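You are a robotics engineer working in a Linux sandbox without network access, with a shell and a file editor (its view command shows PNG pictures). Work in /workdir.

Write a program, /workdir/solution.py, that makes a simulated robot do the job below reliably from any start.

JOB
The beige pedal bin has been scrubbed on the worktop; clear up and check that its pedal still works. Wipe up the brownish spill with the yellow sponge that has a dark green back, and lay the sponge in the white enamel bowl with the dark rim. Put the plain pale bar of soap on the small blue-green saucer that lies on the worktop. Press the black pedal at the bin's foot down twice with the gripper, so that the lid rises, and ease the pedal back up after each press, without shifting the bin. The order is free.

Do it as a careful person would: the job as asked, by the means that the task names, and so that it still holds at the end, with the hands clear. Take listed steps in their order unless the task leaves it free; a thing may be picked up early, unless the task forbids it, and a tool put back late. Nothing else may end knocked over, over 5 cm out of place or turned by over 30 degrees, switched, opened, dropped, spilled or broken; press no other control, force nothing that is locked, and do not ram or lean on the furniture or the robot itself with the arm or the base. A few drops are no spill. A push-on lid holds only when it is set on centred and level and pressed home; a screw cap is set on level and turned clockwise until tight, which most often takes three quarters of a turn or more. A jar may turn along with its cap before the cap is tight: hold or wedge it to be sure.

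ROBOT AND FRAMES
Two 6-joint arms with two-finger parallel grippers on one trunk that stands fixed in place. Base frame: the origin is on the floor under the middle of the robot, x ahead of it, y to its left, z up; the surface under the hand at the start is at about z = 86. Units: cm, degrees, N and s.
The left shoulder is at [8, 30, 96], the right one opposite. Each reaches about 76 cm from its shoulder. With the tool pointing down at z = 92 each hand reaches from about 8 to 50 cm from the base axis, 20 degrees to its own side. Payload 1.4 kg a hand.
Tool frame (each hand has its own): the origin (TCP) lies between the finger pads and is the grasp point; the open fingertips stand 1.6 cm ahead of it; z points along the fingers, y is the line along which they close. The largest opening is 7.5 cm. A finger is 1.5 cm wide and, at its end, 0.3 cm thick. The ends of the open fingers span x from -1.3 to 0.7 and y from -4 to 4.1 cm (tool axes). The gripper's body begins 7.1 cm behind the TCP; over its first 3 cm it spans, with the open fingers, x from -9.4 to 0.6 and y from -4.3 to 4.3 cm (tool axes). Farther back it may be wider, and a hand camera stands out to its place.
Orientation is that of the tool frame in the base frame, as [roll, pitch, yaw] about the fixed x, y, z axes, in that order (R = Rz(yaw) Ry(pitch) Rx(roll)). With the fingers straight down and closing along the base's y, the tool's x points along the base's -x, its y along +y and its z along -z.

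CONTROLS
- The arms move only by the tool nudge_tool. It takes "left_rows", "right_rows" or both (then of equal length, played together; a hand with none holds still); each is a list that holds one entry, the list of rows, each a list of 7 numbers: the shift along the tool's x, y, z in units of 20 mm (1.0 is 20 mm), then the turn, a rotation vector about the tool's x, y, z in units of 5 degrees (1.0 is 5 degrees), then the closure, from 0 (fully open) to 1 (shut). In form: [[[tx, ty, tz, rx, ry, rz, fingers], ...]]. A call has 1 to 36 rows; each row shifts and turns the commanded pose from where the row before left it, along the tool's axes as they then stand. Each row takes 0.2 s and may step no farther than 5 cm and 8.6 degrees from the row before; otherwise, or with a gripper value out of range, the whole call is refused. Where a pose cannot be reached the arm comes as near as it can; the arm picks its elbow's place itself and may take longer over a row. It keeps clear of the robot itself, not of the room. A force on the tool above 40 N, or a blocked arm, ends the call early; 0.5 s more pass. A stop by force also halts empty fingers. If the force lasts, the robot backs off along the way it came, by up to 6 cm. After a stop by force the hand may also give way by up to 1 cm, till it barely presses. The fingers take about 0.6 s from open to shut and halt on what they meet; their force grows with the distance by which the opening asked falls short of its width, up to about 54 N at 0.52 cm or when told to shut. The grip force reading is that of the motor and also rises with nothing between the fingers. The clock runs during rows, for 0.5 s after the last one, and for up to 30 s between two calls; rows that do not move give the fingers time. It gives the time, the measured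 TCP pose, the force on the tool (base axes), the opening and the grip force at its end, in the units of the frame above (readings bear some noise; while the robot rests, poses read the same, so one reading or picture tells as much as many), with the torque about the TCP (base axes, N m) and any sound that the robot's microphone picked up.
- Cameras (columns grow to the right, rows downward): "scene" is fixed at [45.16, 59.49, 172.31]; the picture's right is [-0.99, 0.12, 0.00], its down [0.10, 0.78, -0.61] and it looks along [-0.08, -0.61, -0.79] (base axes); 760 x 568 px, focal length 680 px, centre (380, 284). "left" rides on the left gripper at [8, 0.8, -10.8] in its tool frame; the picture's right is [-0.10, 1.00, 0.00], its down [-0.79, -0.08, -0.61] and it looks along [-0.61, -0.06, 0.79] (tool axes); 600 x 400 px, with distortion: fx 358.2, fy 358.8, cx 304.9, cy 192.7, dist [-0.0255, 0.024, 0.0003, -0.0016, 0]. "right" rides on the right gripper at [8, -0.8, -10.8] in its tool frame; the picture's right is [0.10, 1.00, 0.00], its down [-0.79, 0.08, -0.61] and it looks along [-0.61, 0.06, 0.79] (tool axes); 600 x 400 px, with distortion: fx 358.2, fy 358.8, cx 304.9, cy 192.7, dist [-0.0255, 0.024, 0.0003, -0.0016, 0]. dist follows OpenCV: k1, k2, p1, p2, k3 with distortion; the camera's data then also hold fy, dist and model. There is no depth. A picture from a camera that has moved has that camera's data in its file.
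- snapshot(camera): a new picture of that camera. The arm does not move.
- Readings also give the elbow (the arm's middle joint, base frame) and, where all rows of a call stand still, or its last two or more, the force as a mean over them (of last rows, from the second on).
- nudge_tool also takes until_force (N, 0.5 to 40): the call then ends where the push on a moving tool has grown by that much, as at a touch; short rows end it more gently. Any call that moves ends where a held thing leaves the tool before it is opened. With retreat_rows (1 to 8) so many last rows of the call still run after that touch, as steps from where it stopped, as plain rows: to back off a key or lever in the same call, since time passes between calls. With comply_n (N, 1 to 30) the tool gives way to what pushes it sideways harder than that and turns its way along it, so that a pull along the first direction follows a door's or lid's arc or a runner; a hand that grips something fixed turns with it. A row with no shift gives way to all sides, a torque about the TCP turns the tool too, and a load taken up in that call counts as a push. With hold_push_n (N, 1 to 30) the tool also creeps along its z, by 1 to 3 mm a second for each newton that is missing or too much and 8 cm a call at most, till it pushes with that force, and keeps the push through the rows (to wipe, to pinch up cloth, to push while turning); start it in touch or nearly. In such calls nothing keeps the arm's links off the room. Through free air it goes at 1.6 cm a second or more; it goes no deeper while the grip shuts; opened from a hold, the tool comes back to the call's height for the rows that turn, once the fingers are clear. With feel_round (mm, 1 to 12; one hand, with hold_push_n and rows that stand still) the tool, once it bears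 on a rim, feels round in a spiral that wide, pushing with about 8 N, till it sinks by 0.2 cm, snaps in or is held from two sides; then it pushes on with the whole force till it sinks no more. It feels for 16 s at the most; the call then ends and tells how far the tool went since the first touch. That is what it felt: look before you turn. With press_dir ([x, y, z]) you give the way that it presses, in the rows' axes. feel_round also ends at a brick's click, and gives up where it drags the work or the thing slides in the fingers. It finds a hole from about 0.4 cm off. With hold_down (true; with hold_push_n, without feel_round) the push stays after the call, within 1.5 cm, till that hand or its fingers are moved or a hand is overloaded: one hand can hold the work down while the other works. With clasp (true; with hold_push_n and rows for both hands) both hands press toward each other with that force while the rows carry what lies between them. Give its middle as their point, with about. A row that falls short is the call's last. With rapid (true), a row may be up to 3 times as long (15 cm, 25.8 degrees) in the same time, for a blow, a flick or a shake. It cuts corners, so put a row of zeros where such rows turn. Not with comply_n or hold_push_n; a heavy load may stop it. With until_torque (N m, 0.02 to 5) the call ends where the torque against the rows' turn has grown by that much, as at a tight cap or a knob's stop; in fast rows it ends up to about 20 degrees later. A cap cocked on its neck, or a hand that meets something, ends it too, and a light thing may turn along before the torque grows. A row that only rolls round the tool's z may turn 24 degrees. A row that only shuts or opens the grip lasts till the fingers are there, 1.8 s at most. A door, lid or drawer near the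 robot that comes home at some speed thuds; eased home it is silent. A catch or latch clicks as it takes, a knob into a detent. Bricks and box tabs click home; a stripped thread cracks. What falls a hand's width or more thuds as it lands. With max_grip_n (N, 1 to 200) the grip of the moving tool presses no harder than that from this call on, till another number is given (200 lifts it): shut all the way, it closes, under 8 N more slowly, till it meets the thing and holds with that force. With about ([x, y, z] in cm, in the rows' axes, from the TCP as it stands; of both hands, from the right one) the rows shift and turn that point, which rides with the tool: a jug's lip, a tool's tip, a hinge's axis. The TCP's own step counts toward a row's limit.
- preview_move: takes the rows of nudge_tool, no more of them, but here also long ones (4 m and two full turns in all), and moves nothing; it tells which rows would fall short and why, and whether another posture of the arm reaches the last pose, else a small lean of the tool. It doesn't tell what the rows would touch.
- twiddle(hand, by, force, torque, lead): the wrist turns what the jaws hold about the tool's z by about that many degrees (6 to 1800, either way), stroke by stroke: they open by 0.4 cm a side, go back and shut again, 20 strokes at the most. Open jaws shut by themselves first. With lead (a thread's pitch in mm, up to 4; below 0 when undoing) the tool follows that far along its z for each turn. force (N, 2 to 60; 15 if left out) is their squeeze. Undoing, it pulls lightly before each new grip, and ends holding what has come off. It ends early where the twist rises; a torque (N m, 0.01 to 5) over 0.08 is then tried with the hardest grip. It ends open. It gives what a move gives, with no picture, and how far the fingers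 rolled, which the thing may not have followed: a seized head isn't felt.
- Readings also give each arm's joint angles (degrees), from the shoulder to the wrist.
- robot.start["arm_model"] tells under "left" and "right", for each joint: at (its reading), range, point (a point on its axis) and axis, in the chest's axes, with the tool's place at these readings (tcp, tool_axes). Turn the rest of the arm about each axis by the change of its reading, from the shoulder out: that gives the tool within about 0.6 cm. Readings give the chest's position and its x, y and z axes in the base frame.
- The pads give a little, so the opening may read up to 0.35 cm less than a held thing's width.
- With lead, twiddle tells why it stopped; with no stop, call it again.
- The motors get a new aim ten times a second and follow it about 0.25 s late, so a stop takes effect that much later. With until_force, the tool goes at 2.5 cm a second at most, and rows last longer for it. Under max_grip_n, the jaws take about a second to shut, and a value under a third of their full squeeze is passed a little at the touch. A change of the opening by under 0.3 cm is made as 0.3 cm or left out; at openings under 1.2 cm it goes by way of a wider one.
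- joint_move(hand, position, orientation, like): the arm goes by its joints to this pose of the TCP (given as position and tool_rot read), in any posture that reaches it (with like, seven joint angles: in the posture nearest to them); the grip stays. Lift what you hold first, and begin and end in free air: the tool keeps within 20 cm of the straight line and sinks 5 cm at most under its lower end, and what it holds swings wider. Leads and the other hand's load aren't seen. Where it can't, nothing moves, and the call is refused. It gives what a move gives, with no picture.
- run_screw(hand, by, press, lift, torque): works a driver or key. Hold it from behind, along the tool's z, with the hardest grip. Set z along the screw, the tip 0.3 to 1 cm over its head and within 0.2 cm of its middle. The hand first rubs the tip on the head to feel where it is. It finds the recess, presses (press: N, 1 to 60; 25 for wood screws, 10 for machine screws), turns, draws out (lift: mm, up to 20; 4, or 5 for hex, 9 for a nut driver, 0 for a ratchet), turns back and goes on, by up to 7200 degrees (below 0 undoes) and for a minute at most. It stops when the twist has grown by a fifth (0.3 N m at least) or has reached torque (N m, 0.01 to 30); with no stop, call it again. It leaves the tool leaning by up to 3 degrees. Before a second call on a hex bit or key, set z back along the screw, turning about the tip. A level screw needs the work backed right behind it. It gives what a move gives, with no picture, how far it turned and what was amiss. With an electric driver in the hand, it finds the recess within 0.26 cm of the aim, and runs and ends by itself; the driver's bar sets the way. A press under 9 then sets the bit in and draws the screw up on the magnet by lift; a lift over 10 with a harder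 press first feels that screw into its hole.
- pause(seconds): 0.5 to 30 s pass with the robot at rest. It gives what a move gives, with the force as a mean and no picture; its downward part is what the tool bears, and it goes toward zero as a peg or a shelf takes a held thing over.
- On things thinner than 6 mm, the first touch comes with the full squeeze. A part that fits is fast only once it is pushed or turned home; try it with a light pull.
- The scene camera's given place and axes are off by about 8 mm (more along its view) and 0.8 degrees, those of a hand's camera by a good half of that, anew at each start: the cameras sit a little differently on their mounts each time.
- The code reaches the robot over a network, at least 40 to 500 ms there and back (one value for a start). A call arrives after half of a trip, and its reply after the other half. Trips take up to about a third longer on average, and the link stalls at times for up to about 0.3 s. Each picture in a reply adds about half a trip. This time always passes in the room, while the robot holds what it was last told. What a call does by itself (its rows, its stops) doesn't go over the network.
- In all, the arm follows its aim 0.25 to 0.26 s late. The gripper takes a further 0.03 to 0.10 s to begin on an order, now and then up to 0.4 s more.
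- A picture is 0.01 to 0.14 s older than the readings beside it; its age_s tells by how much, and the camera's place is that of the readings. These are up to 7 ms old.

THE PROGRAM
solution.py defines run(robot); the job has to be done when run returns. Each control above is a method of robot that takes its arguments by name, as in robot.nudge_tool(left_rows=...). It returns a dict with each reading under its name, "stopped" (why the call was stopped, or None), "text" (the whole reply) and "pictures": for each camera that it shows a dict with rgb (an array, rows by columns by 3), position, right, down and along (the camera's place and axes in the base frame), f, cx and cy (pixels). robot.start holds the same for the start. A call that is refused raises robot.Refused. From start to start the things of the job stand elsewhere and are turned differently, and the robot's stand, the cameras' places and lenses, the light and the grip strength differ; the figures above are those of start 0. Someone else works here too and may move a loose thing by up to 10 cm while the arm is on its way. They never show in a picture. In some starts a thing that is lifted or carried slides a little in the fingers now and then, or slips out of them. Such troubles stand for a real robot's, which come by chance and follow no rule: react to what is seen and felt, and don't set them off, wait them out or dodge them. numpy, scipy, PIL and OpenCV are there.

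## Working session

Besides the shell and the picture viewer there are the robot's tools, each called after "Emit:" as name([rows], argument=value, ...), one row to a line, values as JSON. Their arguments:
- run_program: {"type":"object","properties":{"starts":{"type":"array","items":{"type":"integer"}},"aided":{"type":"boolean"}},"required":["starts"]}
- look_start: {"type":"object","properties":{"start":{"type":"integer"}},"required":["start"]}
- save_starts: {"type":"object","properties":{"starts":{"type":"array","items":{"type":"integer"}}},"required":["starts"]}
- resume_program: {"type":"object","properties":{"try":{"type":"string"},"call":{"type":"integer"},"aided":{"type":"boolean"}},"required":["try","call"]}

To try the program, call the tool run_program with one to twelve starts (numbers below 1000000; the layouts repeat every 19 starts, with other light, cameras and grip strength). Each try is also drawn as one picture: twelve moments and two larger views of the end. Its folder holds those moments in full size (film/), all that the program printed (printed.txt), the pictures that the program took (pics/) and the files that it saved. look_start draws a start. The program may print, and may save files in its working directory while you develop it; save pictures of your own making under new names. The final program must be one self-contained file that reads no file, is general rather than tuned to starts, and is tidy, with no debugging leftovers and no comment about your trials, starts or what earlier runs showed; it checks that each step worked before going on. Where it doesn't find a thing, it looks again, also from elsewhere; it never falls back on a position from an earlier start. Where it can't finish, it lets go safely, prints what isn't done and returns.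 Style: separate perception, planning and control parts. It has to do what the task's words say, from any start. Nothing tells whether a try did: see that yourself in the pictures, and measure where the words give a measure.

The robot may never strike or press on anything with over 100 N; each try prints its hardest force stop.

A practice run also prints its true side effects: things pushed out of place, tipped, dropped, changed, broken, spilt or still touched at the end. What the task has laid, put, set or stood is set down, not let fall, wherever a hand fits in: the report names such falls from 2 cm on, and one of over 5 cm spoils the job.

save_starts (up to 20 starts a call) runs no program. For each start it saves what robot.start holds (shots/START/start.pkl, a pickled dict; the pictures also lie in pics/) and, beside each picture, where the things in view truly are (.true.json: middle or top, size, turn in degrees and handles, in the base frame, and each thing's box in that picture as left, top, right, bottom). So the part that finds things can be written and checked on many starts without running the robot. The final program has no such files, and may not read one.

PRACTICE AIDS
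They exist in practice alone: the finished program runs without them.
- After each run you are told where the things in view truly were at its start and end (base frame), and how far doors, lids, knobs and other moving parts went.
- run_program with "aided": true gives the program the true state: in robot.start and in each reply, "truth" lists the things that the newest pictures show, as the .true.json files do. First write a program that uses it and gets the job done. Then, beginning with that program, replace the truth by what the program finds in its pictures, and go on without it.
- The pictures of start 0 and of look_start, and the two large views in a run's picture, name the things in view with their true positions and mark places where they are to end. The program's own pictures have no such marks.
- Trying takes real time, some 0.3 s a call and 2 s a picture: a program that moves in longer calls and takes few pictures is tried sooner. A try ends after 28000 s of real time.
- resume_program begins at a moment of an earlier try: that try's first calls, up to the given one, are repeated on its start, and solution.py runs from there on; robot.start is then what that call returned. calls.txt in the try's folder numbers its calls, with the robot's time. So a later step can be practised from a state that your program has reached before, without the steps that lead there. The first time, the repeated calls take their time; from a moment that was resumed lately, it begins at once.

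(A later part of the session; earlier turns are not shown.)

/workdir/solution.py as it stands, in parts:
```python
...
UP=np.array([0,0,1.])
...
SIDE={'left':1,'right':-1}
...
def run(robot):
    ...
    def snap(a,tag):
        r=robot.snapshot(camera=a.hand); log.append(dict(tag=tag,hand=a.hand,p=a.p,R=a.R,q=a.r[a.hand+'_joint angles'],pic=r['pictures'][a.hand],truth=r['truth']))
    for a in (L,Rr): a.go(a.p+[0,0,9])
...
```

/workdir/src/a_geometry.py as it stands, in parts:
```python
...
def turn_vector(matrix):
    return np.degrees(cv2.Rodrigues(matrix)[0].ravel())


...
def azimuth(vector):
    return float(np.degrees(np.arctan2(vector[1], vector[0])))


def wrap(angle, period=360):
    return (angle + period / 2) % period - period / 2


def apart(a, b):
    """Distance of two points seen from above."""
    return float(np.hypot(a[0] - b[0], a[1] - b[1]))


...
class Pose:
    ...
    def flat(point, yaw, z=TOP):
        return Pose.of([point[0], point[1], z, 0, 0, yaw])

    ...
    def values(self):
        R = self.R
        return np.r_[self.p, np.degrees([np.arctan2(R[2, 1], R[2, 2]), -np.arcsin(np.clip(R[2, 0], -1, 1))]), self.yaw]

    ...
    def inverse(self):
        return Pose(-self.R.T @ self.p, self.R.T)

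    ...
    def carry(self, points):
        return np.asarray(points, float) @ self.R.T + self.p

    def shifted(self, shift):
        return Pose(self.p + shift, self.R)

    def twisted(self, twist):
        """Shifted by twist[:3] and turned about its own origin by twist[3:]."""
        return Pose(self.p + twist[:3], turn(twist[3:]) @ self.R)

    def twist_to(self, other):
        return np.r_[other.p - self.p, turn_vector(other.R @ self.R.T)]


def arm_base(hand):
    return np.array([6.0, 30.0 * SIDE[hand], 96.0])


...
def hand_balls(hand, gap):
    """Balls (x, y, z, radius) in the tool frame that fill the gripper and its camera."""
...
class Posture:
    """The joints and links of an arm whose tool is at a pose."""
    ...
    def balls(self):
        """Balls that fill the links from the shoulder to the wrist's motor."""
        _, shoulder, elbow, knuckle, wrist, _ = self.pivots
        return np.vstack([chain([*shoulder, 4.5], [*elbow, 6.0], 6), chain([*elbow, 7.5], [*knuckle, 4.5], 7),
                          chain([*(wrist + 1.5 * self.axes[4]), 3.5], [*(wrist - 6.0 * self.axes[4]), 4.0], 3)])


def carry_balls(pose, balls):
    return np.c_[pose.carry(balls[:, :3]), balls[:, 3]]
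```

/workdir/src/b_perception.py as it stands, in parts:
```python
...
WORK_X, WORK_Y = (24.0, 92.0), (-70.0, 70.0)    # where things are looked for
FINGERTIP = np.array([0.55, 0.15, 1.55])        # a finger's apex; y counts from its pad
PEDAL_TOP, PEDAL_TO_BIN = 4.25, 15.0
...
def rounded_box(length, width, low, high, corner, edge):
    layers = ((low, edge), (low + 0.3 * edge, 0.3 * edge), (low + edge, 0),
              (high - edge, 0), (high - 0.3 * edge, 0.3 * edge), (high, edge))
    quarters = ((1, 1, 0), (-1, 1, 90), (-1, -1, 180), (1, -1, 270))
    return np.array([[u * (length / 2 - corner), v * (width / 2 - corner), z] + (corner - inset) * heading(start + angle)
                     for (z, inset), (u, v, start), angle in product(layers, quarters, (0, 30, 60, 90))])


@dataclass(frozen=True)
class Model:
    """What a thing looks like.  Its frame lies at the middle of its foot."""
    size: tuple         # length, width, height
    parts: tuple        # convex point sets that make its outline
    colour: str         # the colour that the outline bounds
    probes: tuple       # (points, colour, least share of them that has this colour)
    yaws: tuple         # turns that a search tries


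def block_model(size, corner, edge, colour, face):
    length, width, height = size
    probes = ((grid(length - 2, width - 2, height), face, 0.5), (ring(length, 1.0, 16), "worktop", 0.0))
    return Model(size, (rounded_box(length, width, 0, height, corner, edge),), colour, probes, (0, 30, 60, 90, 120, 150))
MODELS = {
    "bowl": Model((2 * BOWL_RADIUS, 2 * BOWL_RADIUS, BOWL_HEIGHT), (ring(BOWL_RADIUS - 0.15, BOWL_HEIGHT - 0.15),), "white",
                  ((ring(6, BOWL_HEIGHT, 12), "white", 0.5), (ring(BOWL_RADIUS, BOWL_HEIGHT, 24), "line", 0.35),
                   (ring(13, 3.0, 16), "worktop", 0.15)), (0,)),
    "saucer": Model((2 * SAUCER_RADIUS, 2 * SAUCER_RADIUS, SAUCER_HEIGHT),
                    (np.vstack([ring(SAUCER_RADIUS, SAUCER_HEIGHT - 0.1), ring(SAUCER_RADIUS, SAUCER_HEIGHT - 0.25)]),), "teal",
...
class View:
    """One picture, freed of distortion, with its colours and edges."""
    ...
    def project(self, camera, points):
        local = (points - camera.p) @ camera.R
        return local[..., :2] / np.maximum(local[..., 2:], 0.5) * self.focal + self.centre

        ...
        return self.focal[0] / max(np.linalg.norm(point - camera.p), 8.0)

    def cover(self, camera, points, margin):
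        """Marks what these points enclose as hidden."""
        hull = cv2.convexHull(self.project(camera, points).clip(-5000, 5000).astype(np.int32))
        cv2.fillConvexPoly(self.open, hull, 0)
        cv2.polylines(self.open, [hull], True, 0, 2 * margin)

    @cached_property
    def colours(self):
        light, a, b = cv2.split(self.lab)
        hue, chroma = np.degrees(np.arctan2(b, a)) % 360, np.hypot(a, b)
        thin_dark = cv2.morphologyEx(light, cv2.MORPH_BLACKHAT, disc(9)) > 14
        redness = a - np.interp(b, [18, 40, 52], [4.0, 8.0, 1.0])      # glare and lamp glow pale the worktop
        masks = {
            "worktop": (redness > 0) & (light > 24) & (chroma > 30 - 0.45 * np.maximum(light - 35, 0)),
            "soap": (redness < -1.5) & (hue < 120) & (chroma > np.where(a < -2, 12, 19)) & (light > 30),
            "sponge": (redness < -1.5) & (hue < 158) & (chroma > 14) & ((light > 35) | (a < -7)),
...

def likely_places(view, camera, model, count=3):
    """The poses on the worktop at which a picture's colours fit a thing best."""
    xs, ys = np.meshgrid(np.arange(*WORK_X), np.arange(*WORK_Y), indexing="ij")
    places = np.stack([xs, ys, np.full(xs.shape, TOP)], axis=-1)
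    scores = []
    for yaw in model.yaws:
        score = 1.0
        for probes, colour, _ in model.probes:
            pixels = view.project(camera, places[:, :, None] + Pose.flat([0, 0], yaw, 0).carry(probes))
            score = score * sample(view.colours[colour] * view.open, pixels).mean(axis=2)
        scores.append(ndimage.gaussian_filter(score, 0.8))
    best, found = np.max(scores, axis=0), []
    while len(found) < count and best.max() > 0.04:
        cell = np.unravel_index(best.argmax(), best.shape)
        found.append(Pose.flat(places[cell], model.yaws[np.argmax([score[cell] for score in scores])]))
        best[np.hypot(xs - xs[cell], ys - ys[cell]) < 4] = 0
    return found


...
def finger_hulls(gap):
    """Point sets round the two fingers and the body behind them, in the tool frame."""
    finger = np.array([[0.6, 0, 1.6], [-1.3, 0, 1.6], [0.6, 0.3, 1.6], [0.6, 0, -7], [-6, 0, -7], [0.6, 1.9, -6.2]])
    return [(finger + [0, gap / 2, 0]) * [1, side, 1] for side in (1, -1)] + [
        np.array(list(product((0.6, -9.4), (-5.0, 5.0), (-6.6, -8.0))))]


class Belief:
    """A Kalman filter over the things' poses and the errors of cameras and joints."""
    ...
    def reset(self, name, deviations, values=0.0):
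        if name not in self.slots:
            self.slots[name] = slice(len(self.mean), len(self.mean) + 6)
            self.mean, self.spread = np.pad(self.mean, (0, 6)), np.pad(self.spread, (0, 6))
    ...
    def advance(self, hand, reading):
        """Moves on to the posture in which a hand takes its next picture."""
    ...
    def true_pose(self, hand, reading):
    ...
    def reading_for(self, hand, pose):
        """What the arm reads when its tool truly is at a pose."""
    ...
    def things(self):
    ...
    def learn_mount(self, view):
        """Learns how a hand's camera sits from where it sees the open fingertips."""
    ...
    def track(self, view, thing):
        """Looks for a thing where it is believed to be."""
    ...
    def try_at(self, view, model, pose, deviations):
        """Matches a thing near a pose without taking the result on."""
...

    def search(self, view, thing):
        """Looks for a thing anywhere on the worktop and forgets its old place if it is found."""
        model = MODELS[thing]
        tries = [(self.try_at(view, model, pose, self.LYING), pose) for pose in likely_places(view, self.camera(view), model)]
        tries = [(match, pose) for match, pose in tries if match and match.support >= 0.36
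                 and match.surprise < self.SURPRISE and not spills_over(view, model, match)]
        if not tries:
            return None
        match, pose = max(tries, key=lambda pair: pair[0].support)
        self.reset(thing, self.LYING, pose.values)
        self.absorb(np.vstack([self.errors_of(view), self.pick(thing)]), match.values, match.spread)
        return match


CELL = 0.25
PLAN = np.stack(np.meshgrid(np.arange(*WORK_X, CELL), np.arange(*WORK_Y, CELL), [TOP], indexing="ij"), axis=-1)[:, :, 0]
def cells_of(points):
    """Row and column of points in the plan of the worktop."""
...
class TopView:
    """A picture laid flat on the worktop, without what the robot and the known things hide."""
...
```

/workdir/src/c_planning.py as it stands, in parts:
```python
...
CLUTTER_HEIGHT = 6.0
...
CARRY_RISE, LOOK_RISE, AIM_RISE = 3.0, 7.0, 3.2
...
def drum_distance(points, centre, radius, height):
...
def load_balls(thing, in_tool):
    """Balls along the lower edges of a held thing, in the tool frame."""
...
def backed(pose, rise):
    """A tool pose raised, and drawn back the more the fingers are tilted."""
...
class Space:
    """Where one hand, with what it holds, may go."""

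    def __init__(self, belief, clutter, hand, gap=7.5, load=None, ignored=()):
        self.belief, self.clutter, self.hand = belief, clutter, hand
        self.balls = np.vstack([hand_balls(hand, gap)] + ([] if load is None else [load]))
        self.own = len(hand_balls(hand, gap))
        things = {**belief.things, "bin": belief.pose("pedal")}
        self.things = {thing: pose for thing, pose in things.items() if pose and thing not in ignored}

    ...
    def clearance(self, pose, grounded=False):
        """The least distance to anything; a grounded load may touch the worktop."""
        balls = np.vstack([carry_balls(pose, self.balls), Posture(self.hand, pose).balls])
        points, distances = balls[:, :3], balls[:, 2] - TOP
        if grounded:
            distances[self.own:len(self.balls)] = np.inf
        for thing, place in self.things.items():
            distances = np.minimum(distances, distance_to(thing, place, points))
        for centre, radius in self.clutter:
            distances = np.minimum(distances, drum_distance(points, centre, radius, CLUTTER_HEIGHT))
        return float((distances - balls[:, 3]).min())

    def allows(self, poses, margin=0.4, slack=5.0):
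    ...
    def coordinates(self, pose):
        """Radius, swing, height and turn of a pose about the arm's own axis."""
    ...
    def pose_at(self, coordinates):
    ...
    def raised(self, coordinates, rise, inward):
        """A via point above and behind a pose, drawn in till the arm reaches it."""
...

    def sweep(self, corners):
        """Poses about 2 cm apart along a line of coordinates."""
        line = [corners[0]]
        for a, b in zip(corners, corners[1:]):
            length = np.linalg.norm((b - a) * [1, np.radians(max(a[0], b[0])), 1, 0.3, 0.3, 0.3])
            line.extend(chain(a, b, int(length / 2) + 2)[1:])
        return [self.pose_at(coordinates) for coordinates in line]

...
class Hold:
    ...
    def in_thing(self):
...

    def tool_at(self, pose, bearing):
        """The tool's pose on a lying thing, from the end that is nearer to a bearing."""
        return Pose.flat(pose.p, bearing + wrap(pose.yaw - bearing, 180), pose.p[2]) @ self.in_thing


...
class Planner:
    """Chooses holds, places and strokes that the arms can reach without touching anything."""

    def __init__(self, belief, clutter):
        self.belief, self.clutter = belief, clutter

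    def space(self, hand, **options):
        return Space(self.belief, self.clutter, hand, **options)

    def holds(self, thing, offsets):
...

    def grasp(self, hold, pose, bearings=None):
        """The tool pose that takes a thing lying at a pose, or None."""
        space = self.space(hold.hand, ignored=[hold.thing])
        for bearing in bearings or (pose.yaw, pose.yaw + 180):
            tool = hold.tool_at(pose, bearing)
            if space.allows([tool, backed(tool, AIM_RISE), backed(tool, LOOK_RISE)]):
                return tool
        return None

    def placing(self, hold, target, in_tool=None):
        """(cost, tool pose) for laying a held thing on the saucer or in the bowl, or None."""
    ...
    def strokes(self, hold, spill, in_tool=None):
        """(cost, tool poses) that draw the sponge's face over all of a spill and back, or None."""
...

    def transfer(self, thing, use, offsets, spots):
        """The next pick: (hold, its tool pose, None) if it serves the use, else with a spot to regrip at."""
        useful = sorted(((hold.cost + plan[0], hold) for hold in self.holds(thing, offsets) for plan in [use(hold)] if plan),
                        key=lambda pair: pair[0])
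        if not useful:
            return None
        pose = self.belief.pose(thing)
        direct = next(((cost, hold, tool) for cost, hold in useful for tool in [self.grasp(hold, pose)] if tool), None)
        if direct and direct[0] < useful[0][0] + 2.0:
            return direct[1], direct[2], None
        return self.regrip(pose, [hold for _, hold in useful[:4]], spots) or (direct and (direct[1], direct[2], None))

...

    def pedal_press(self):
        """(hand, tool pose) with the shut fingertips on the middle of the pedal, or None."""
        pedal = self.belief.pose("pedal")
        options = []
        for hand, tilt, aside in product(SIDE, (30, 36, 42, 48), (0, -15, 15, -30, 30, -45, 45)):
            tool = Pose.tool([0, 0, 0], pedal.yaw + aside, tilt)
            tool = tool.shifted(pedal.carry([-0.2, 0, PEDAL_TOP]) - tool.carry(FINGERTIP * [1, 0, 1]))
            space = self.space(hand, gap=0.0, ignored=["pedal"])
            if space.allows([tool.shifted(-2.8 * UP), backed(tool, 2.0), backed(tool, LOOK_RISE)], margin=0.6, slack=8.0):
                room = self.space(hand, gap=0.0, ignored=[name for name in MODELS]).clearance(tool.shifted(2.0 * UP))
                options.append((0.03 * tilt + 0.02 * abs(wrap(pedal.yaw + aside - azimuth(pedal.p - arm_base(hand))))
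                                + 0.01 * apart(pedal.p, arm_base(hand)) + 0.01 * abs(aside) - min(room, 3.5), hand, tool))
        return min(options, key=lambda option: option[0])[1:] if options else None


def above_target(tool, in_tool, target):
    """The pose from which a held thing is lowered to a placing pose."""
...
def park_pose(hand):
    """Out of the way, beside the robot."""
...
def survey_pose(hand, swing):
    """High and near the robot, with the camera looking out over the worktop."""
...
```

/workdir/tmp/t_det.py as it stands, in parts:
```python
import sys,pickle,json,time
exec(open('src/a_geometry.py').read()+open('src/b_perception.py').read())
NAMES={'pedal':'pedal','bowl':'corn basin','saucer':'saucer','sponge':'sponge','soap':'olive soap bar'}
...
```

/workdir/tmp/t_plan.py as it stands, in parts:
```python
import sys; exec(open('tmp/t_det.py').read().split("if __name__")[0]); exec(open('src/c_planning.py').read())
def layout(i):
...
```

```bash
cd /workdir && python3 - <<'E'
s=open('src/c_planning.py').read()
s=s.replace('''        for centre, radius in self.clutter:
            distances = np.minimum(distances, drum_distance(points, centre, radius, CLUTTER_HEIGHT))
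''','''        distances = np.minimum(distances, np.hypot(self.clutter[cells_of(points)], np.maximum(points[:, 2] - TOP - CLUTTER_HEIGHT, 0)))
''')
s=s.replace('''    def __init__(self, belief, clutter, hand, gap=7.5, load=None, ignored=()):
        self.belief, self.clutter, self.hand = belief, clutter, hand
''','''    def __init__(self, world, hand, gap=7.5, load=None, ignored=()):
        self.belief, self.clutter, self.hand = world.belief, world.clutter_distance, hand
''').replace('''        things = {**belief.things, "bin": belief.pose("pedal")}''','''        things = {**self.belief.things, "bin": self.belief.pose("pedal")}''')
s=s.replace('''    def __init__(self, belief, clutter):
        self.belief, self.clutter = belief, clutter

    def space(self, hand, **options):
        return Space(self.belief, self.clutter, hand, **options)
''','''    def __init__(self, world):
        self.world, self.belief = world, world.belief

    def space(self, hand, **options):
        return Space(self.world, hand, **options)
''')
s=s.replace('''    def sweep(self, corners):''','''    def over(self, pose, rise):
        """A pose above another one that the arm reaches."""
        return self.pose_at(self.raised(self.coordinates(backed(pose, rise)), 0, 0))

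    def sweep(self, corners):''')
s=s.replace('''    def tool_at(self, pose, bearing):
        """The tool's pose on a lying thing, from the end that is nearer to a bearing."""
        return Pose.flat(pose.p, bearing + wrap(pose.yaw - bearing, 180), pose.p[2]) @ self.in_thing
''','''
@dataclass(frozen=True)
class Grasp:
    """A hold from one end of a thing, perhaps leaning across it to gain reach."""
    hold: Hold
    bearing: float
    lean: float = 0.0

    def tool_at(self, pose):
        frame = Pose.flat(pose.p, self.bearing + wrap(pose.yaw - self.bearing, 180), pose.p[2])
        tool = frame @ self.hold.in_thing
        return tool.twisted(np.r_[0.05 * abs(self.lean) * UP, self.lean * frame.R[:, 0]])
''')
s=s.replace('''    def grasp(self, hold, pose, bearings=None):
        """The tool pose that takes a thing lying at a pose, or None."""
        space = self.space(hold.hand, ignored=[hold.thing])
        for bearing in bearings or (pose.yaw, pose.yaw + 180):
            tool = hold.tool_at(pose, bearing)
            if space.allows([tool, backed(tool, AIM_RISE), backed(tool, LOOK_RISE)]):
                return tool
        return None
''','''    def can_take(self, grasp, pose):
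        tool = grasp.tool_at(pose)
        return self.space(grasp.hold.hand, ignored=[grasp.hold.thing]).allows([tool, backed(tool, AIM_RISE)])

    def grasp(self, hold, pose, leans=(0,)):
        """A way to take a thing that lies at a pose, or None."""
        straight = azimuth(pose.p - arm_base(hold.hand))
        bearing = straight + wrap(pose.yaw - straight, 180)
        options = (Grasp(hold, bearing + flip, lean) for lean, flip in product(leans, (0, 180)))
        return next((grasp for grasp in options if self.can_take(grasp, pose)), None)
''')
a=s.index('    def transfer('); b=s.index('    def pedal_press(')
s=s[:a]+'''    def transfer(self, thing, use, offsets):
        """(grasp, None) if a grasp serves the use, else (grasp, tool pose) to move the thing first; or None."""
        useful = sorted(((hold.cost + plan[0], hold) for hold in self.holds(thing, offsets) for plan in [use(hold)] if plan),
                        key=lambda pair: pair[0])
        if not useful:
            return None
        pose = self.belief.pose(thing)
        cost, direct = next(((cost, grasp) for cost, hold in useful for grasp in [self.grasp(hold, pose)] if grasp), (np.inf, None))
        if cost < useful[0][0] + 2.5:
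            return direct, None
        return self.regrip(pose, [hold for _, hold in useful[:4]]) or (direct and (direct, None))

    def regrip(self, pose, wanted):
        """A grasp, and a tool pose to set the thing down at so that one of the wanted holds can take it."""
        thing = wanted[0].thing
        for leans in ((0,), (5, -5), (10, -10), (16, -16)):
            grasps = list(filter(None, (self.grasp(hold, pose, leans) for hold in self.holds(thing, (0, 1.5, 2.5)))))[:10]
            for second, spot in product(wanted if grasps else (), self.world.free_spots(thing, pose.p)[:40]):
                for aside in (0, -25, 25):
                    lying = Pose.flat(spot, azimuth(spot - arm_base(second.hand)) + aside)
                    if self.grasp(second, lying):
                        for grasp in grasps:
                            down = self.grasp(grasp.hold, lying)
                            if down:
                                return grasp, down.tool_at(lying)
        return None

'''+s[b:]
s=s.replace("(30, 36, 42, 48)","(36, 42, 48, 53)")
open('src/c_planning.py','w').write(s)

s=open('src/b_perception.py').read()
s=s.replace('''    @cached_property
    def colours(self):''','''    def cover_balls(self, camera, balls, margin):
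        for ball in balls[(balls[:, :3] - camera.p) @ camera.R[:, 2] > balls[:, 3] + margin]:
            radius = self.focal[0] * (ball[3] + margin) / ((ball[:3] - camera.p) @ camera.R[:, 2])
            cv2.circle(self.open, self.project(camera, ball[:3]).astype(int).tolist(), int(radius), 0, -1)

    @cached_property
    def colours(self):''')
s=s.replace('''def likely_places(view, camera, model, count=3):
    """The poses on the worktop at which a picture's colours fit a thing best."""
    xs, ys = np.meshgrid(np.arange(*WORK_X), np.arange(*WORK_Y), indexing="ij")
''','''def likely_places(view, camera, model, near=None, count=3):
    """The poses on the worktop, or near a point, at which a picture's colours fit a thing best."""
    spans = (WORK_X, WORK_Y) if near is None else [(middle - STRAY, middle + STRAY) for middle in near[:2]]
    xs, ys = np.meshgrid(*(np.arange(*span) for span in spans), indexing="ij")
''')
s=s.replace('''FINGERTIP = np''','''STRAY = 14.0                                    # how far from its last place a thing is sought
FINGERTIP = np''',1)
s=s.replace('''    def search(self, view, thing):
        """Looks for a thing anywhere on the worktop and forgets its old place if it is found."""
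        model = MODELS[thing]
        tries = [(self.try_at(view, model, pose, self.LYING), pose) for pose in likely_places(view, self.camera(view), model)]
''','''    def search(self, view, thing, near=None):
        """Looks for a thing on the worktop and forgets its old place if it is found."""
        model = MODELS[thing]
        tries = [(self.try_at(view, model, pose, self.LYING), pose) for pose in likely_places(view, self.camera(view), model, near)]
''')
s=s.rstrip()+'''


class World:
    """What the pictures have shown: the things, the free worktop, clutter and stains."""

    def __init__(self):
        self.belief = Belief()
        self.bare = np.zeros(PLAN.shape[:2], bool)
        self.odd = np.zeros(PLAN.shape[:2], bool)
        self.clutter_distance = np.full(PLAN.shape[:2], 100.0)
        self.stains = []
        self.spill = None               # points of the worktop that still want wiping
        self.lost = set(MODELS)         # things that may be anywhere
        self.off_worktop = set()        # things that are held or lie on something

    def open_view(self, name, picture, arms):
        """A view with the robot and what it holds masked out."""
        belief = self.belief
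        view = View(name, picture, arms[name].reading, arms[name].gap) if name in arms else View(name, picture)
        for hand, arm in arms.items():
            load = [] if arm.load is None else [arm.in_tool.carry(rounded_box(*np.add(MODELS[arm.load].size[:2], 1), -0.7, 4.2, 1, 0))]
            if hand == name:
                belief.advance(hand, arm.reading)
                if arm.gap > 7:
                    belief.learn_mount(view)
                for hull in finger_hulls(arm.gap) + load:
                    view.cover(view.mount.twisted(belief.pick(hand + " mount") @ belief.mean), hull, 5)
            else:
                tool, camera = belief.true_pose(hand, arm.reading), belief.camera(view)
                view.cover_balls(camera, np.vstack([carry_balls(tool, hand_balls(hand, arm.gap)), Posture(hand, tool).balls]), 2.5)
                for hull in load:
                    view.cover(camera, tool.carry(hull), 8)
        return view

    def recognise(self, view, things):
        """Updates these things from a view and returns the ones that it shows."""
        seen = {thing for thing in things if thing not in self.lost and self.belief.track(view, thing)}
        for thing in things:
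            if thing not in seen and thing not in self.off_worktop:
                if self.belief.search(view, thing, None if thing in self.lost else self.belief.pose(thing).p):
                    seen.add(thing)
        self.lost -= seen
        return seen

    def top_view(self, view):
        return TopView(view, self.belief.camera(view), self.belief.things)

    def map_worktop(self, views):
        """Takes the free worktop, clutter and stains from views."""
        for view in views:
            top = self.top_view(view)
            self.bare |= top.bare
            self.odd |= top.clutter()
            self.stains += top.stains(least_area=10)
        clutter = self.odd & ~self.bare
        for thing, pose in self.belief.things.items():
            for part in MODELS[thing].parts:
                points = pose.carry(part)
                clutter &= np.hypot(*(PLAN - points.mean(axis=0))[..., :2].T).T > np.ptp(points[:, :2], axis=0).max() / 2 + 3.5
        clutter = ndimage.binary_opening(clutter, iterations=3)
        if clutter.any():
            self.clutter_distance = np.maximum(ndimage.distance_transform_edt(~clutter) * CELL - 1.0, 0)

    def likeliest_spill(self):
        """Points of the stain within reach that the views agree on most, or None."""
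        stains = [(strength, points) for strength, points in self.stains
                  if min(apart(points.mean(axis=0), arm_base(hand)) for hand in SIDE) < 66]
        groups = [[other for other in stains if apart(other[1].mean(axis=0), points.mean(axis=0)) < 4] for _, points in stains]
        if not groups:
            return None
        group = max(groups, key=lambda group: sum(strength for strength, _ in group))
        return max(group, key=lambda stain: stain[0])[1]

    def free_spots(self, thing, near):
        """Places with bare worktop all round at which to set a thing down, the nearest first."""
        free = ndimage.binary_closing(self.bare, iterations=4) | (np.hypot(*(PLAN - near)[..., :2].T).T < 6.5)
        if self.spill is not None:
            free[cells_of(self.spill)] = False
        room = np.minimum(ndimage.distance_transform_edt(free) * CELL, self.clutter_distance)
        spots = [spot for spot in PLAN[::12, ::12][room[::12, ::12] > 7]
                 if all(apart(spot, pose.p) > MODELS[other].size[0] / 2 + 8.5 for other, pose in self.belief.things.items() if other != thing)]
        return sorted(spots, key=lambda spot: apart(spot, near))
'''
open('src/b_perception.py','w').write(s)
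E
cat > src/d_control.py <<'E'
# =============================================================================
# Control
# =============================================================================

FAST, CARRYING, GENTLE, CREEPING = 15.0, 9.0, 4.0, 1.5      # cm a second
ROW_TIME, MOST_ROWS = 0.2, 36


class Trouble(Exception):
    """A step didn't go as planned."""


class Arm:
    """One arm: its readings, the pose that it was last told, and what it holds."""

    def __init__(self, robot, hand):
        self.robot, self.hand = robot, hand
        self.closure = 0.0
        self.load, self.in_tool = None, None
        self.read(robot.start)
        self.aim = self.reading

    def read(self, reply):
        self.reading = Pose.of([*reply[self.hand + "_position"], *reply[self.hand + "_tool_rot"]])
        self.gap = reply[self.hand + "_finger_gap"]

    @property
    def lag(self):
        """How far the tool stays above its aim; it grows as the tool bears on something."""
        return self.reading.p[2] - self.aim.p[2]

    def send(self, rows, **options):
        for first in range(0, len(rows), MOST_ROWS):
            try:
                reply = self.robot.nudge_tool(**{self.hand + "_rows": [rows[first:first + MOST_ROWS]]}, **options)
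            except self.robot.Refused as refusal:
                self.aim = self.reading
                raise Trouble(f"a move was refused: {refusal}") from refusal
            self.read(reply)
            if reply["stopped"]:
                self.aim = self.reading
                raise Trouble(f"the {self.hand} arm was stopped: {reply['stopped']}")

    def follow(self, poses, speed, **options):
        """Leads the aim through poses, starting and ending softly."""
        line = [self.aim, *poses]
        twists = [a.twist_to(b) for a, b in zip(line, line[1:])]
        rows_needed = [max(np.linalg.norm(twist[:3]) / (speed * ROW_TIME), np.linalg.norm(twist[3:]) / 5.5, 1e-6) for twist in twists]
        run = np.r_[0, np.cumsum(rows_needed)]
        time = np.linspace(0, 1, int(np.ceil(run[-1])) + 1)[1:]
        rows = []
        for mark in np.interp(run[-1] * time ** 2 * (3 - 2 * time), run, np.arange(len(run))):
            index = min(int(mark), len(twists) - 1)
            pose = line[index].twisted(twists[index] * (mark - index))
            step = self.aim.inverse @ pose
            rows.append([*(step.p / 2).tolist(), *(turn_vector(step.R) / 5).tolist(), self.closure])
            self.aim = pose
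        self.send(rows, **options)

    def shift(self, shift, speed):
        self.follow([self.aim.shifted(shift)], speed)

    def step_to(self, goal, speed):
        """Moves the aim by what the reading lacks, which makes up for sag and friction."""
        self.follow([self.aim.twisted(self.reading.twist_to(goal))], speed)

    def grip(self, closure, force=200):
        self.closure = closure
        self.send([[0.0] * 6 + [closure]] * 3, max_grip_n=force)

    def sink(self, depth, step=0.5, firmness=0.45):
        """Goes on down till something bears the tool; tells whether anything did."""
        free = self.lag
        for _ in range(int(np.ceil(depth / step))):
            self.shift(-step * UP, GENTLE)
            if self.lag > free + firmness:
                return True
        return False
E
cat > src/e_job.py <<'E'
# =============================================================================
# The job
# =============================================================================

GRIP_FORCE = {"soap": 35, "sponge": 12}
HELD_GAP = {"soap": (4.7, 6.2), "sponge": (1.0, 6.9)}
SURVEY_SWINGS = (20, -15, -45)          # toward the arm's own side
ATTEMPTS = 6


class Job:
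    def __init__(self, robot):
        self.robot = robot
        self.arms = {hand: Arm(robot, hand) for hand in SIDE}
        self.world = World()
        self.belief = self.world.belief
        self.planner = Planner(self.world)
        self.presses = 0

    # ---- Looking

    def look(self, camera, things=tuple(MODELS)):
        """Takes a picture; returns its view and the things that it shows."""
        picture = self.robot.snapshot(camera=camera)["pictures"][camera]
        view = self.world.open_view(camera, picture, self.arms)
        held = [arm.load for arm in self.arms.values()]
        return view, self.world.recognise(view, [thing for thing in things if thing not in held])

    def survey(self):
        """Looks over the whole worktop with all three cameras."""
        for arm in self.arms.values():
            self.park(arm)
        views = [self.look("scene")[0]]
        for hand, arm in self.arms.items():
            for swing in SURVEY_SWINGS:
                self.travel(arm, survey_pose(hand, swing * SIDE[hand]))
                views.append(self.look(hand)[0])
        self.world.map_worktop(views)

    def find(self, *things):
        """Makes sure that things are known, by a new survey if need be."""
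        if self.world.lost & set(things):
            self.look("scene")
        if self.world.lost & set(things):
            self.survey()
        missing = self.world.lost & set(things)
        if missing:
            raise Trouble(f"found no {' and no '.join(sorted(missing))}")

    # ---- Moving

    def tool(self, arm):
        return self.belief.true_pose(arm.hand, arm.reading)

    def space(self, arm, ignored=()):
        load = arm.load and load_balls(arm.load, arm.in_tool)
        return self.planner.space(arm.hand, gap=arm.gap, load=load, ignored=[arm.load, *ignored])

    def travel(self, arm, goal):
        route = self.space(arm).route(self.tool(arm), goal)
        if route is None:
            raise Trouble(f"the {arm.hand} hand has no free way")
        arm.follow([self.belief.reading_for(arm.hand, pose) for pose in route[1:]], CARRYING if arm.load else FAST)

    def step_to(self, arm, goal, speed=GENTLE):
        arm.step_to(self.belief.reading_for(arm.hand, goal), speed)

    def rise(self, arm, height, speed=GENTLE):
        """Goes up and back the way a hand comes down."""
        tool, space = self.tool(arm), self.space(arm)
        arm.follow([self.belief.reading_for(arm.hand, space.over(tool, part * height)) for part in (0.5, 1.0)], speed)

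    def park(self, arm):
        if np.linalg.norm(self.tool(arm).p - park_pose(arm.hand).p) > 4:
            self.travel(arm, park_pose(arm.hand))

    def use(self, hand):
        """The arm of that name, with the other one out of its way."""
        for other in self.arms.values():
            if other.hand != hand:
                self.park(other)
        return self.arms[hand]

    # ---- Handling

    def pick(self, grasp):
        """Takes a thing up; returns False if it has moved so that the grasp no longer suits."""
        thing, arm = grasp.hold.thing, self.use(grasp.hold.hand)
        self.travel(arm, self.space(arm).over(grasp.tool_at(self.belief.pose(thing)), LOOK_RISE))
        for _ in range(5):
            before = self.belief.pose(thing)
            if thing not in self.look(arm.hand)[1]:
                self.world.lost.add(thing)
                raise Trouble(f"the {thing} isn't where it was")
            pose = self.belief.pose(thing)
            goal = grasp.tool_at(pose)
            if apart(before.p, pose.p) > 2.5 or abs(wrap(before.yaw - pose.yaw, 180)) > 15:
                return False
            miss = self.tool(arm).twist_to(backed(goal, AIM_RISE))
            if np.linalg.norm(miss[:3]) < 1.2 and abs(miss[:3] @ goal.R[:, 1]) < 0.35 and abs(miss[5]) < 3:
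                break
            if miss[2] < -2:
                self.step_to(arm, backed(goal, AIM_RISE + 1.2))
            self.step_to(arm, backed(goal, AIM_RISE))
        self.step_to(arm, backed(goal, 1.5))
        self.step_to(arm, goal)
        if self.tool(arm).p[2] > goal.p[2] + 0.7:
            raise Trouble(f"the fingers didn't get down beside the {thing}")
        arm.grip(1.0, GRIP_FORCE[thing])
        if not HELD_GAP[thing][0] < arm.gap < HELD_GAP[thing][1]:
            raise Trouble(f"the fingers shut to {arm.gap} cm and don't hold the {thing}")
        level = Grasp(grasp.hold, grasp.bearing).tool_at(pose)
        error = level.inverse.carry(self.tool(arm).p) * [1, 0, 1]
        arm.load, arm.in_tool = thing, grasp.hold.in_thing.inverse.shifted(-error)
        self.rise(arm, CARRY_RISE)
        return True

    def set_down(self, arm, goal, above):
        """Lowers the load from above a tool pose till it rests, lets go and backs off."""
        self.travel(arm, above)
        self.step_to(arm, goal.twisted(goal.twist_to(above) * 1.4 / (above.p[2] - goal.p[2])))
        arm.sink(3.5)
        self.let_go(arm)
        self.rise(arm, LOOK_RISE)

    def let_go(self, arm):
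        if arm.load:
            pose = self.tool(arm) @ arm.in_tool
            self.belief.reset(arm.load, [1.0, 1.0, 0.05, 0.3, 0.3, 8.0], Pose.flat(pose.p, pose.yaw).values)
        arm.load = None
        arm.grip(0.0)

    def take_for(self, thing, use, offsets):
        """Takes a thing in a hold that serves a use, setting it down on the way if need be."""
        for _ in range(5):
            plan = self.planner.transfer(thing, use, offsets)
            if not plan:
                raise Trouble(f"no hand can take the {thing} for this")
            grasp, down = plan
            if self.pick(grasp):
                arm = self.arms[grasp.hold.hand]
                if down is None:
                    return arm, grasp.hold
                self.set_down(arm, down, backed(down, CARRY_RISE))
        raise Trouble(f"got no good hold of the {thing}")

    def lay(self, thing, target, offsets):
        self.find(thing, target)
        arm, hold = self.take_for(thing, lambda hold: self.planner.placing(hold, target), offsets)
        self.look("scene", [target])
        plan = self.planner.placing(hold, target, arm.in_tool)
        if not plan:
            raise Trouble(f"the {target} is out of reach")
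        self.set_down(arm, plan[1], above_target(plan[1], arm.in_tool, target))
        self.world.off_worktop.add(thing)
        self.belief.reset(thing, [1.0, 1.0, 0.3, 4.0, 4.0, 8.0], self.belief.pose(thing).shifted((0.7 if target == "saucer" else 1.5) * UP).values)
        self.look(arm.hand, [target, thing])

    def recover(self):
        for arm in self.arms.values():
            self.let_go(arm)
            self.rise(arm, LOOK_RISE)

    # ---- The steps

    def put_soap_on_saucer(self):
        self.lay("soap", "saucer", (0, 1.2, 2.2, 2.8))

    def wipe_spill(self):
        self.find("sponge")
        spill = self.world.spill
        arm, hold = self.take_for("sponge", lambda hold: self.planner.strokes(hold, spill), (0, 1.0))
        poses = self.planner.strokes(hold, spill, arm.in_tool)[1]
        self.travel(arm, backed(poses[0], CARRY_RISE))
        self.step_to(arm, backed(poses[0], 1.2))
        arm.sink(3.0)
        for pose in poses[1:] + poses[:1]:
            arm.follow([self.belief.reading_for(arm.hand, pose).shifted(-1.2 * UP)], GENTLE)
            self.look("scene", [])
        self.let_go(arm)
        self.rise(arm, LOOK_RISE)
        self.travel(arm, survey_pose(arm.hand, azimuth(spill.mean(axis=0) - arm_base(arm.hand))))
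        self.look(arm.hand)

    def put_sponge_in_bowl(self):
        self.lay("sponge", "bowl", (0, 1.2, 2.2, 3.2))

    def press_pedal(self):
        self.find("pedal")
        hand, goal = self.planner.pedal_press()
        arm = self.use(hand)
        self.travel(arm, self.space(arm).over(goal, LOOK_RISE))
        self.look(hand, ["pedal"])
        hand, goal = self.planner.pedal_press()
        arm.grip(1.0)
        self.step_to(arm, backed(goal, 2.5))
        self.step_to(arm, goal.shifted(1.0 * UP))
        for _ in range(12):
            arm.shift(-0.5 * UP, GENTLE)
        self.look("scene", [])
        for _ in range(8):
            arm.shift(0.8 * UP, CREEPING)
        self.rise(arm, LOOK_RISE)

    def run(self):
        for arm in self.arms.values():
            self.rise(arm, 9.0, CARRYING)
        self.survey()
        self.world.spill = self.world.likeliest_spill()
        for step in (self.put_soap_on_saucer, self.wipe_spill, self.put_sponge_in_bowl, self.press_pedal):
            for _ in range(3):
                try:
                    step()
                    break
                except Trouble as trouble:
                    print(trouble)
                    self.recover()
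        for arm in self.arms.values():
            self.park(arm)


def run(robot):
    Job(robot).run()
E
cat > src/z_dev.py <<'E'


# ---- development only
import pickle, functools, traceback, time as _time
_NAMES={'pedal':'pedal','bowl':'corn basin','saucer':'saucer','sponge':'sponge','soap':'olive soap bar'}
_LOG=[]; _REC=[]; _JOB=[None]; _T=[0.0]; _N=[0]
def _log(*a): _LOG.append('%5.1f '%_T[0]+' '.join(map(str,a)))
def _r(x,n=1): return np.round(np.asarray(x,float),n).tolist()
class _Robot:
    def __init__(s,r): s._r=r; s.start=r.start; s.Refused=r.Refused; _REC.append(('start',{},r.start))
    def __getattr__(s,name):
        def call(**k):
            rep=getattr(s._r,name)(**k); _N[0]+=1; _T[0]=rep.get('time',_T[0]); _REC.append((name,k,rep))
            if name=='nudge_tool':
                h='left' if 'left_rows' in k else 'right'; a=_JOB[0].arms[h]; p=Pose.of([*rep[h+'_position'],*rep[h+'_tool_rot']])
                extra=[l for l in rep['text'].split('\n') if l and not l.startswith(('left','right','chest','time'))]
                _log(f'  #{_N[0]} {h[0]} n{len(k[h+"_rows"][0])}',_r(p.p,2),'lag',_r(a.aim.twist_to(p)[:3],2),_r(a.aim.twist_to(p)[3:]),'f',rep[h+'_ft_force'],'gap',rep[h+'_finger_gap'],rep[h+'_gripper_force'],extra or '')
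            return rep
        return call
def _truth_errors(job):
    T={t['name']:t for t in _REC[-1][2].get('truth',[])}; o=''
    for n,k in _NAMES.items():
        if k in T and job.belief.pose(n): o+=f' {n}{_r((job.belief.pose(n).p-T[k]["centre"])[:2])}'
    return o
def _short(x):
    if isinstance(x,Pose): return f'{_r(x.p)}b{azimuth(x.R[:,1])-90:.0f}t{np.degrees(np.arccos(np.clip(-x.R[2,2],-1,1))):.0f}'
    if isinstance(x,Arm): return x.hand
    if isinstance(x,(Grasp,Hold,str,int,float,bool,set)) or x is None: return str(x)
    if isinstance(x,(tuple,list)): return '('+' '.join(_short(y) for y in x[:6])+')'
    return '.'
def _wrap(cls,name):
    f=getattr(cls,name)
    @functools.wraps(f)
    def g(s,*a,**k):
        if name=='look':
            r=f(s,*a,**k); _log(f'#{_N[0]} look',a[0],sorted(r[1]),' '.join(f'{n}{_r(s.belief.pose(n).values[[0,1,2,5]])}' for n in sorted(r[1])),'| err' if 'truth' in _REC[-1][2] else '',_truth_errors(s)); return r
        _log(name,*map(_short,a))
        try: r=f(s,*a,**k)
        except Trouble as t:
            if not getattr(t,'logged',0): _log('TROUBLE',t); t.logged=1
            raise
        if r is not None: _log(name,'->',_short(r))
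        return r
    setattr(cls,name,g)
for _n,_f in list(vars(Job).items()):
    if callable(_f) and _n not in ('__init__','tool','space','use','park','run','find'): _wrap(Job,_n)
def run(robot):
    job=_JOB[0]=Job(_Robot(robot)); t0=_time.process_time()
    try: (globals().get('experiment') or Job.run)(job)
    except Exception: print(traceback.format_exc()[-900:]); _log(traceback.format_exc())
    open('log.txt','w').write('\n'.join(_LOG)+'\n'); pickle.dump(_REC,open('rec.pkl','wb'))
    print('calls',_N[0],'t',_T[0],'cpu %.0f'%(_time.process_time()-t0))
E
cat > build.sh <<'E'
#!/bin/bash
# build.sh [dev [experiment.py]]
cd /workdir
python3 - "$@" <<'P'
import sys,glob
parts=[open(f).read().rstrip('\n') for f in sorted(glob.glob('src/[a-e]_*.py'))]
s='\n\n\n'.join(parts)+'\n'
if sys.argv[1:]: s+=open('src/z_dev.py').read()
if sys.argv[2:]: s+='\n'+open(sys.argv[2]).read()
open('solution.py','w').write(s); compile(s,'solution.py','exec')
P
E
chmod +x build.sh; ./build.sh dev
```

```text
(no output)
```

Emit:
run_program(starts=[0], aided=true)

```text
start 0: the program ran to its end; ended at 179 s after 115 calls; force stops 0; side effects: none; picture: runs/005_start0/film.png
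truly, at the start (base frame, cm): sponge middle [39.4, -17.9, 87.6]; corn basin middle [68.3, -24.9, 88.8], turned -4.0 degrees; olive soap bar middle [34.8, 9.3, 87.7], turned 176.0 degrees; saucer middle [57.6, 2.6, 86.6], turned 4.0 degrees; pedal middle [50.0, 30.0, 89.9], turned to -0.0 degrees (shut 0.0, open 6.0); garlic middle [50.0, -40.0, 88.1], turned -90.0 degrees; utensil drawer middle [50.4, 38.7, 70.8], slid to 0.0 (shut 0.0, open 35.1); towel drawer middle [50.5, -9.4, 70.9], slid to 0.0 (shut 0.0, open 35.1); pedal bin middle [65.0, 30.0, 103.2], turned -90.0 degrees
truly, at the end (base frame, cm): sponge middle [68.3, -24.6, 88.6]; corn basin middle [68.3, -24.9, 88.8], turned -4.0 degrees; olive soap bar middle [57.2, 3.3, 88.8], turned 152.0 degrees; saucer middle [57.6, 2.6, 86.6], turned 4.0 degrees; pedal middle [50.2, 30.0, 89.9], turned to -0.0 degrees (shut 0.0, open 6.0); garlic middle [50.0, -40.0, 88.1], turned -90.0 degrees
truly, parts that move: pedal turns from 0 (shut) to 6 (open) degrees: -0 at the start, -0 to -0 on the way, -0 at the end; utensil drawer slides from 0 (shut) to 351 (open) mm: 0 at the start, 0 to 0 on the way, 0 at the end; towel drawer slides from 0 (shut) to 351 (open) mm: 0 at the start, 0 to 0 on the way, 0 at the end; pedal bin lid turns from 0 (shut) to 94 (open) degrees: -0 at the start, -0 to 0.1 on the way, -0 at the end; odds drawer slides from 0 (shut) to 351 (open) mm: 0 at the start, 0 to 0 on the way, 0 at the end
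calls 115 t 179.3 cpu 8
```

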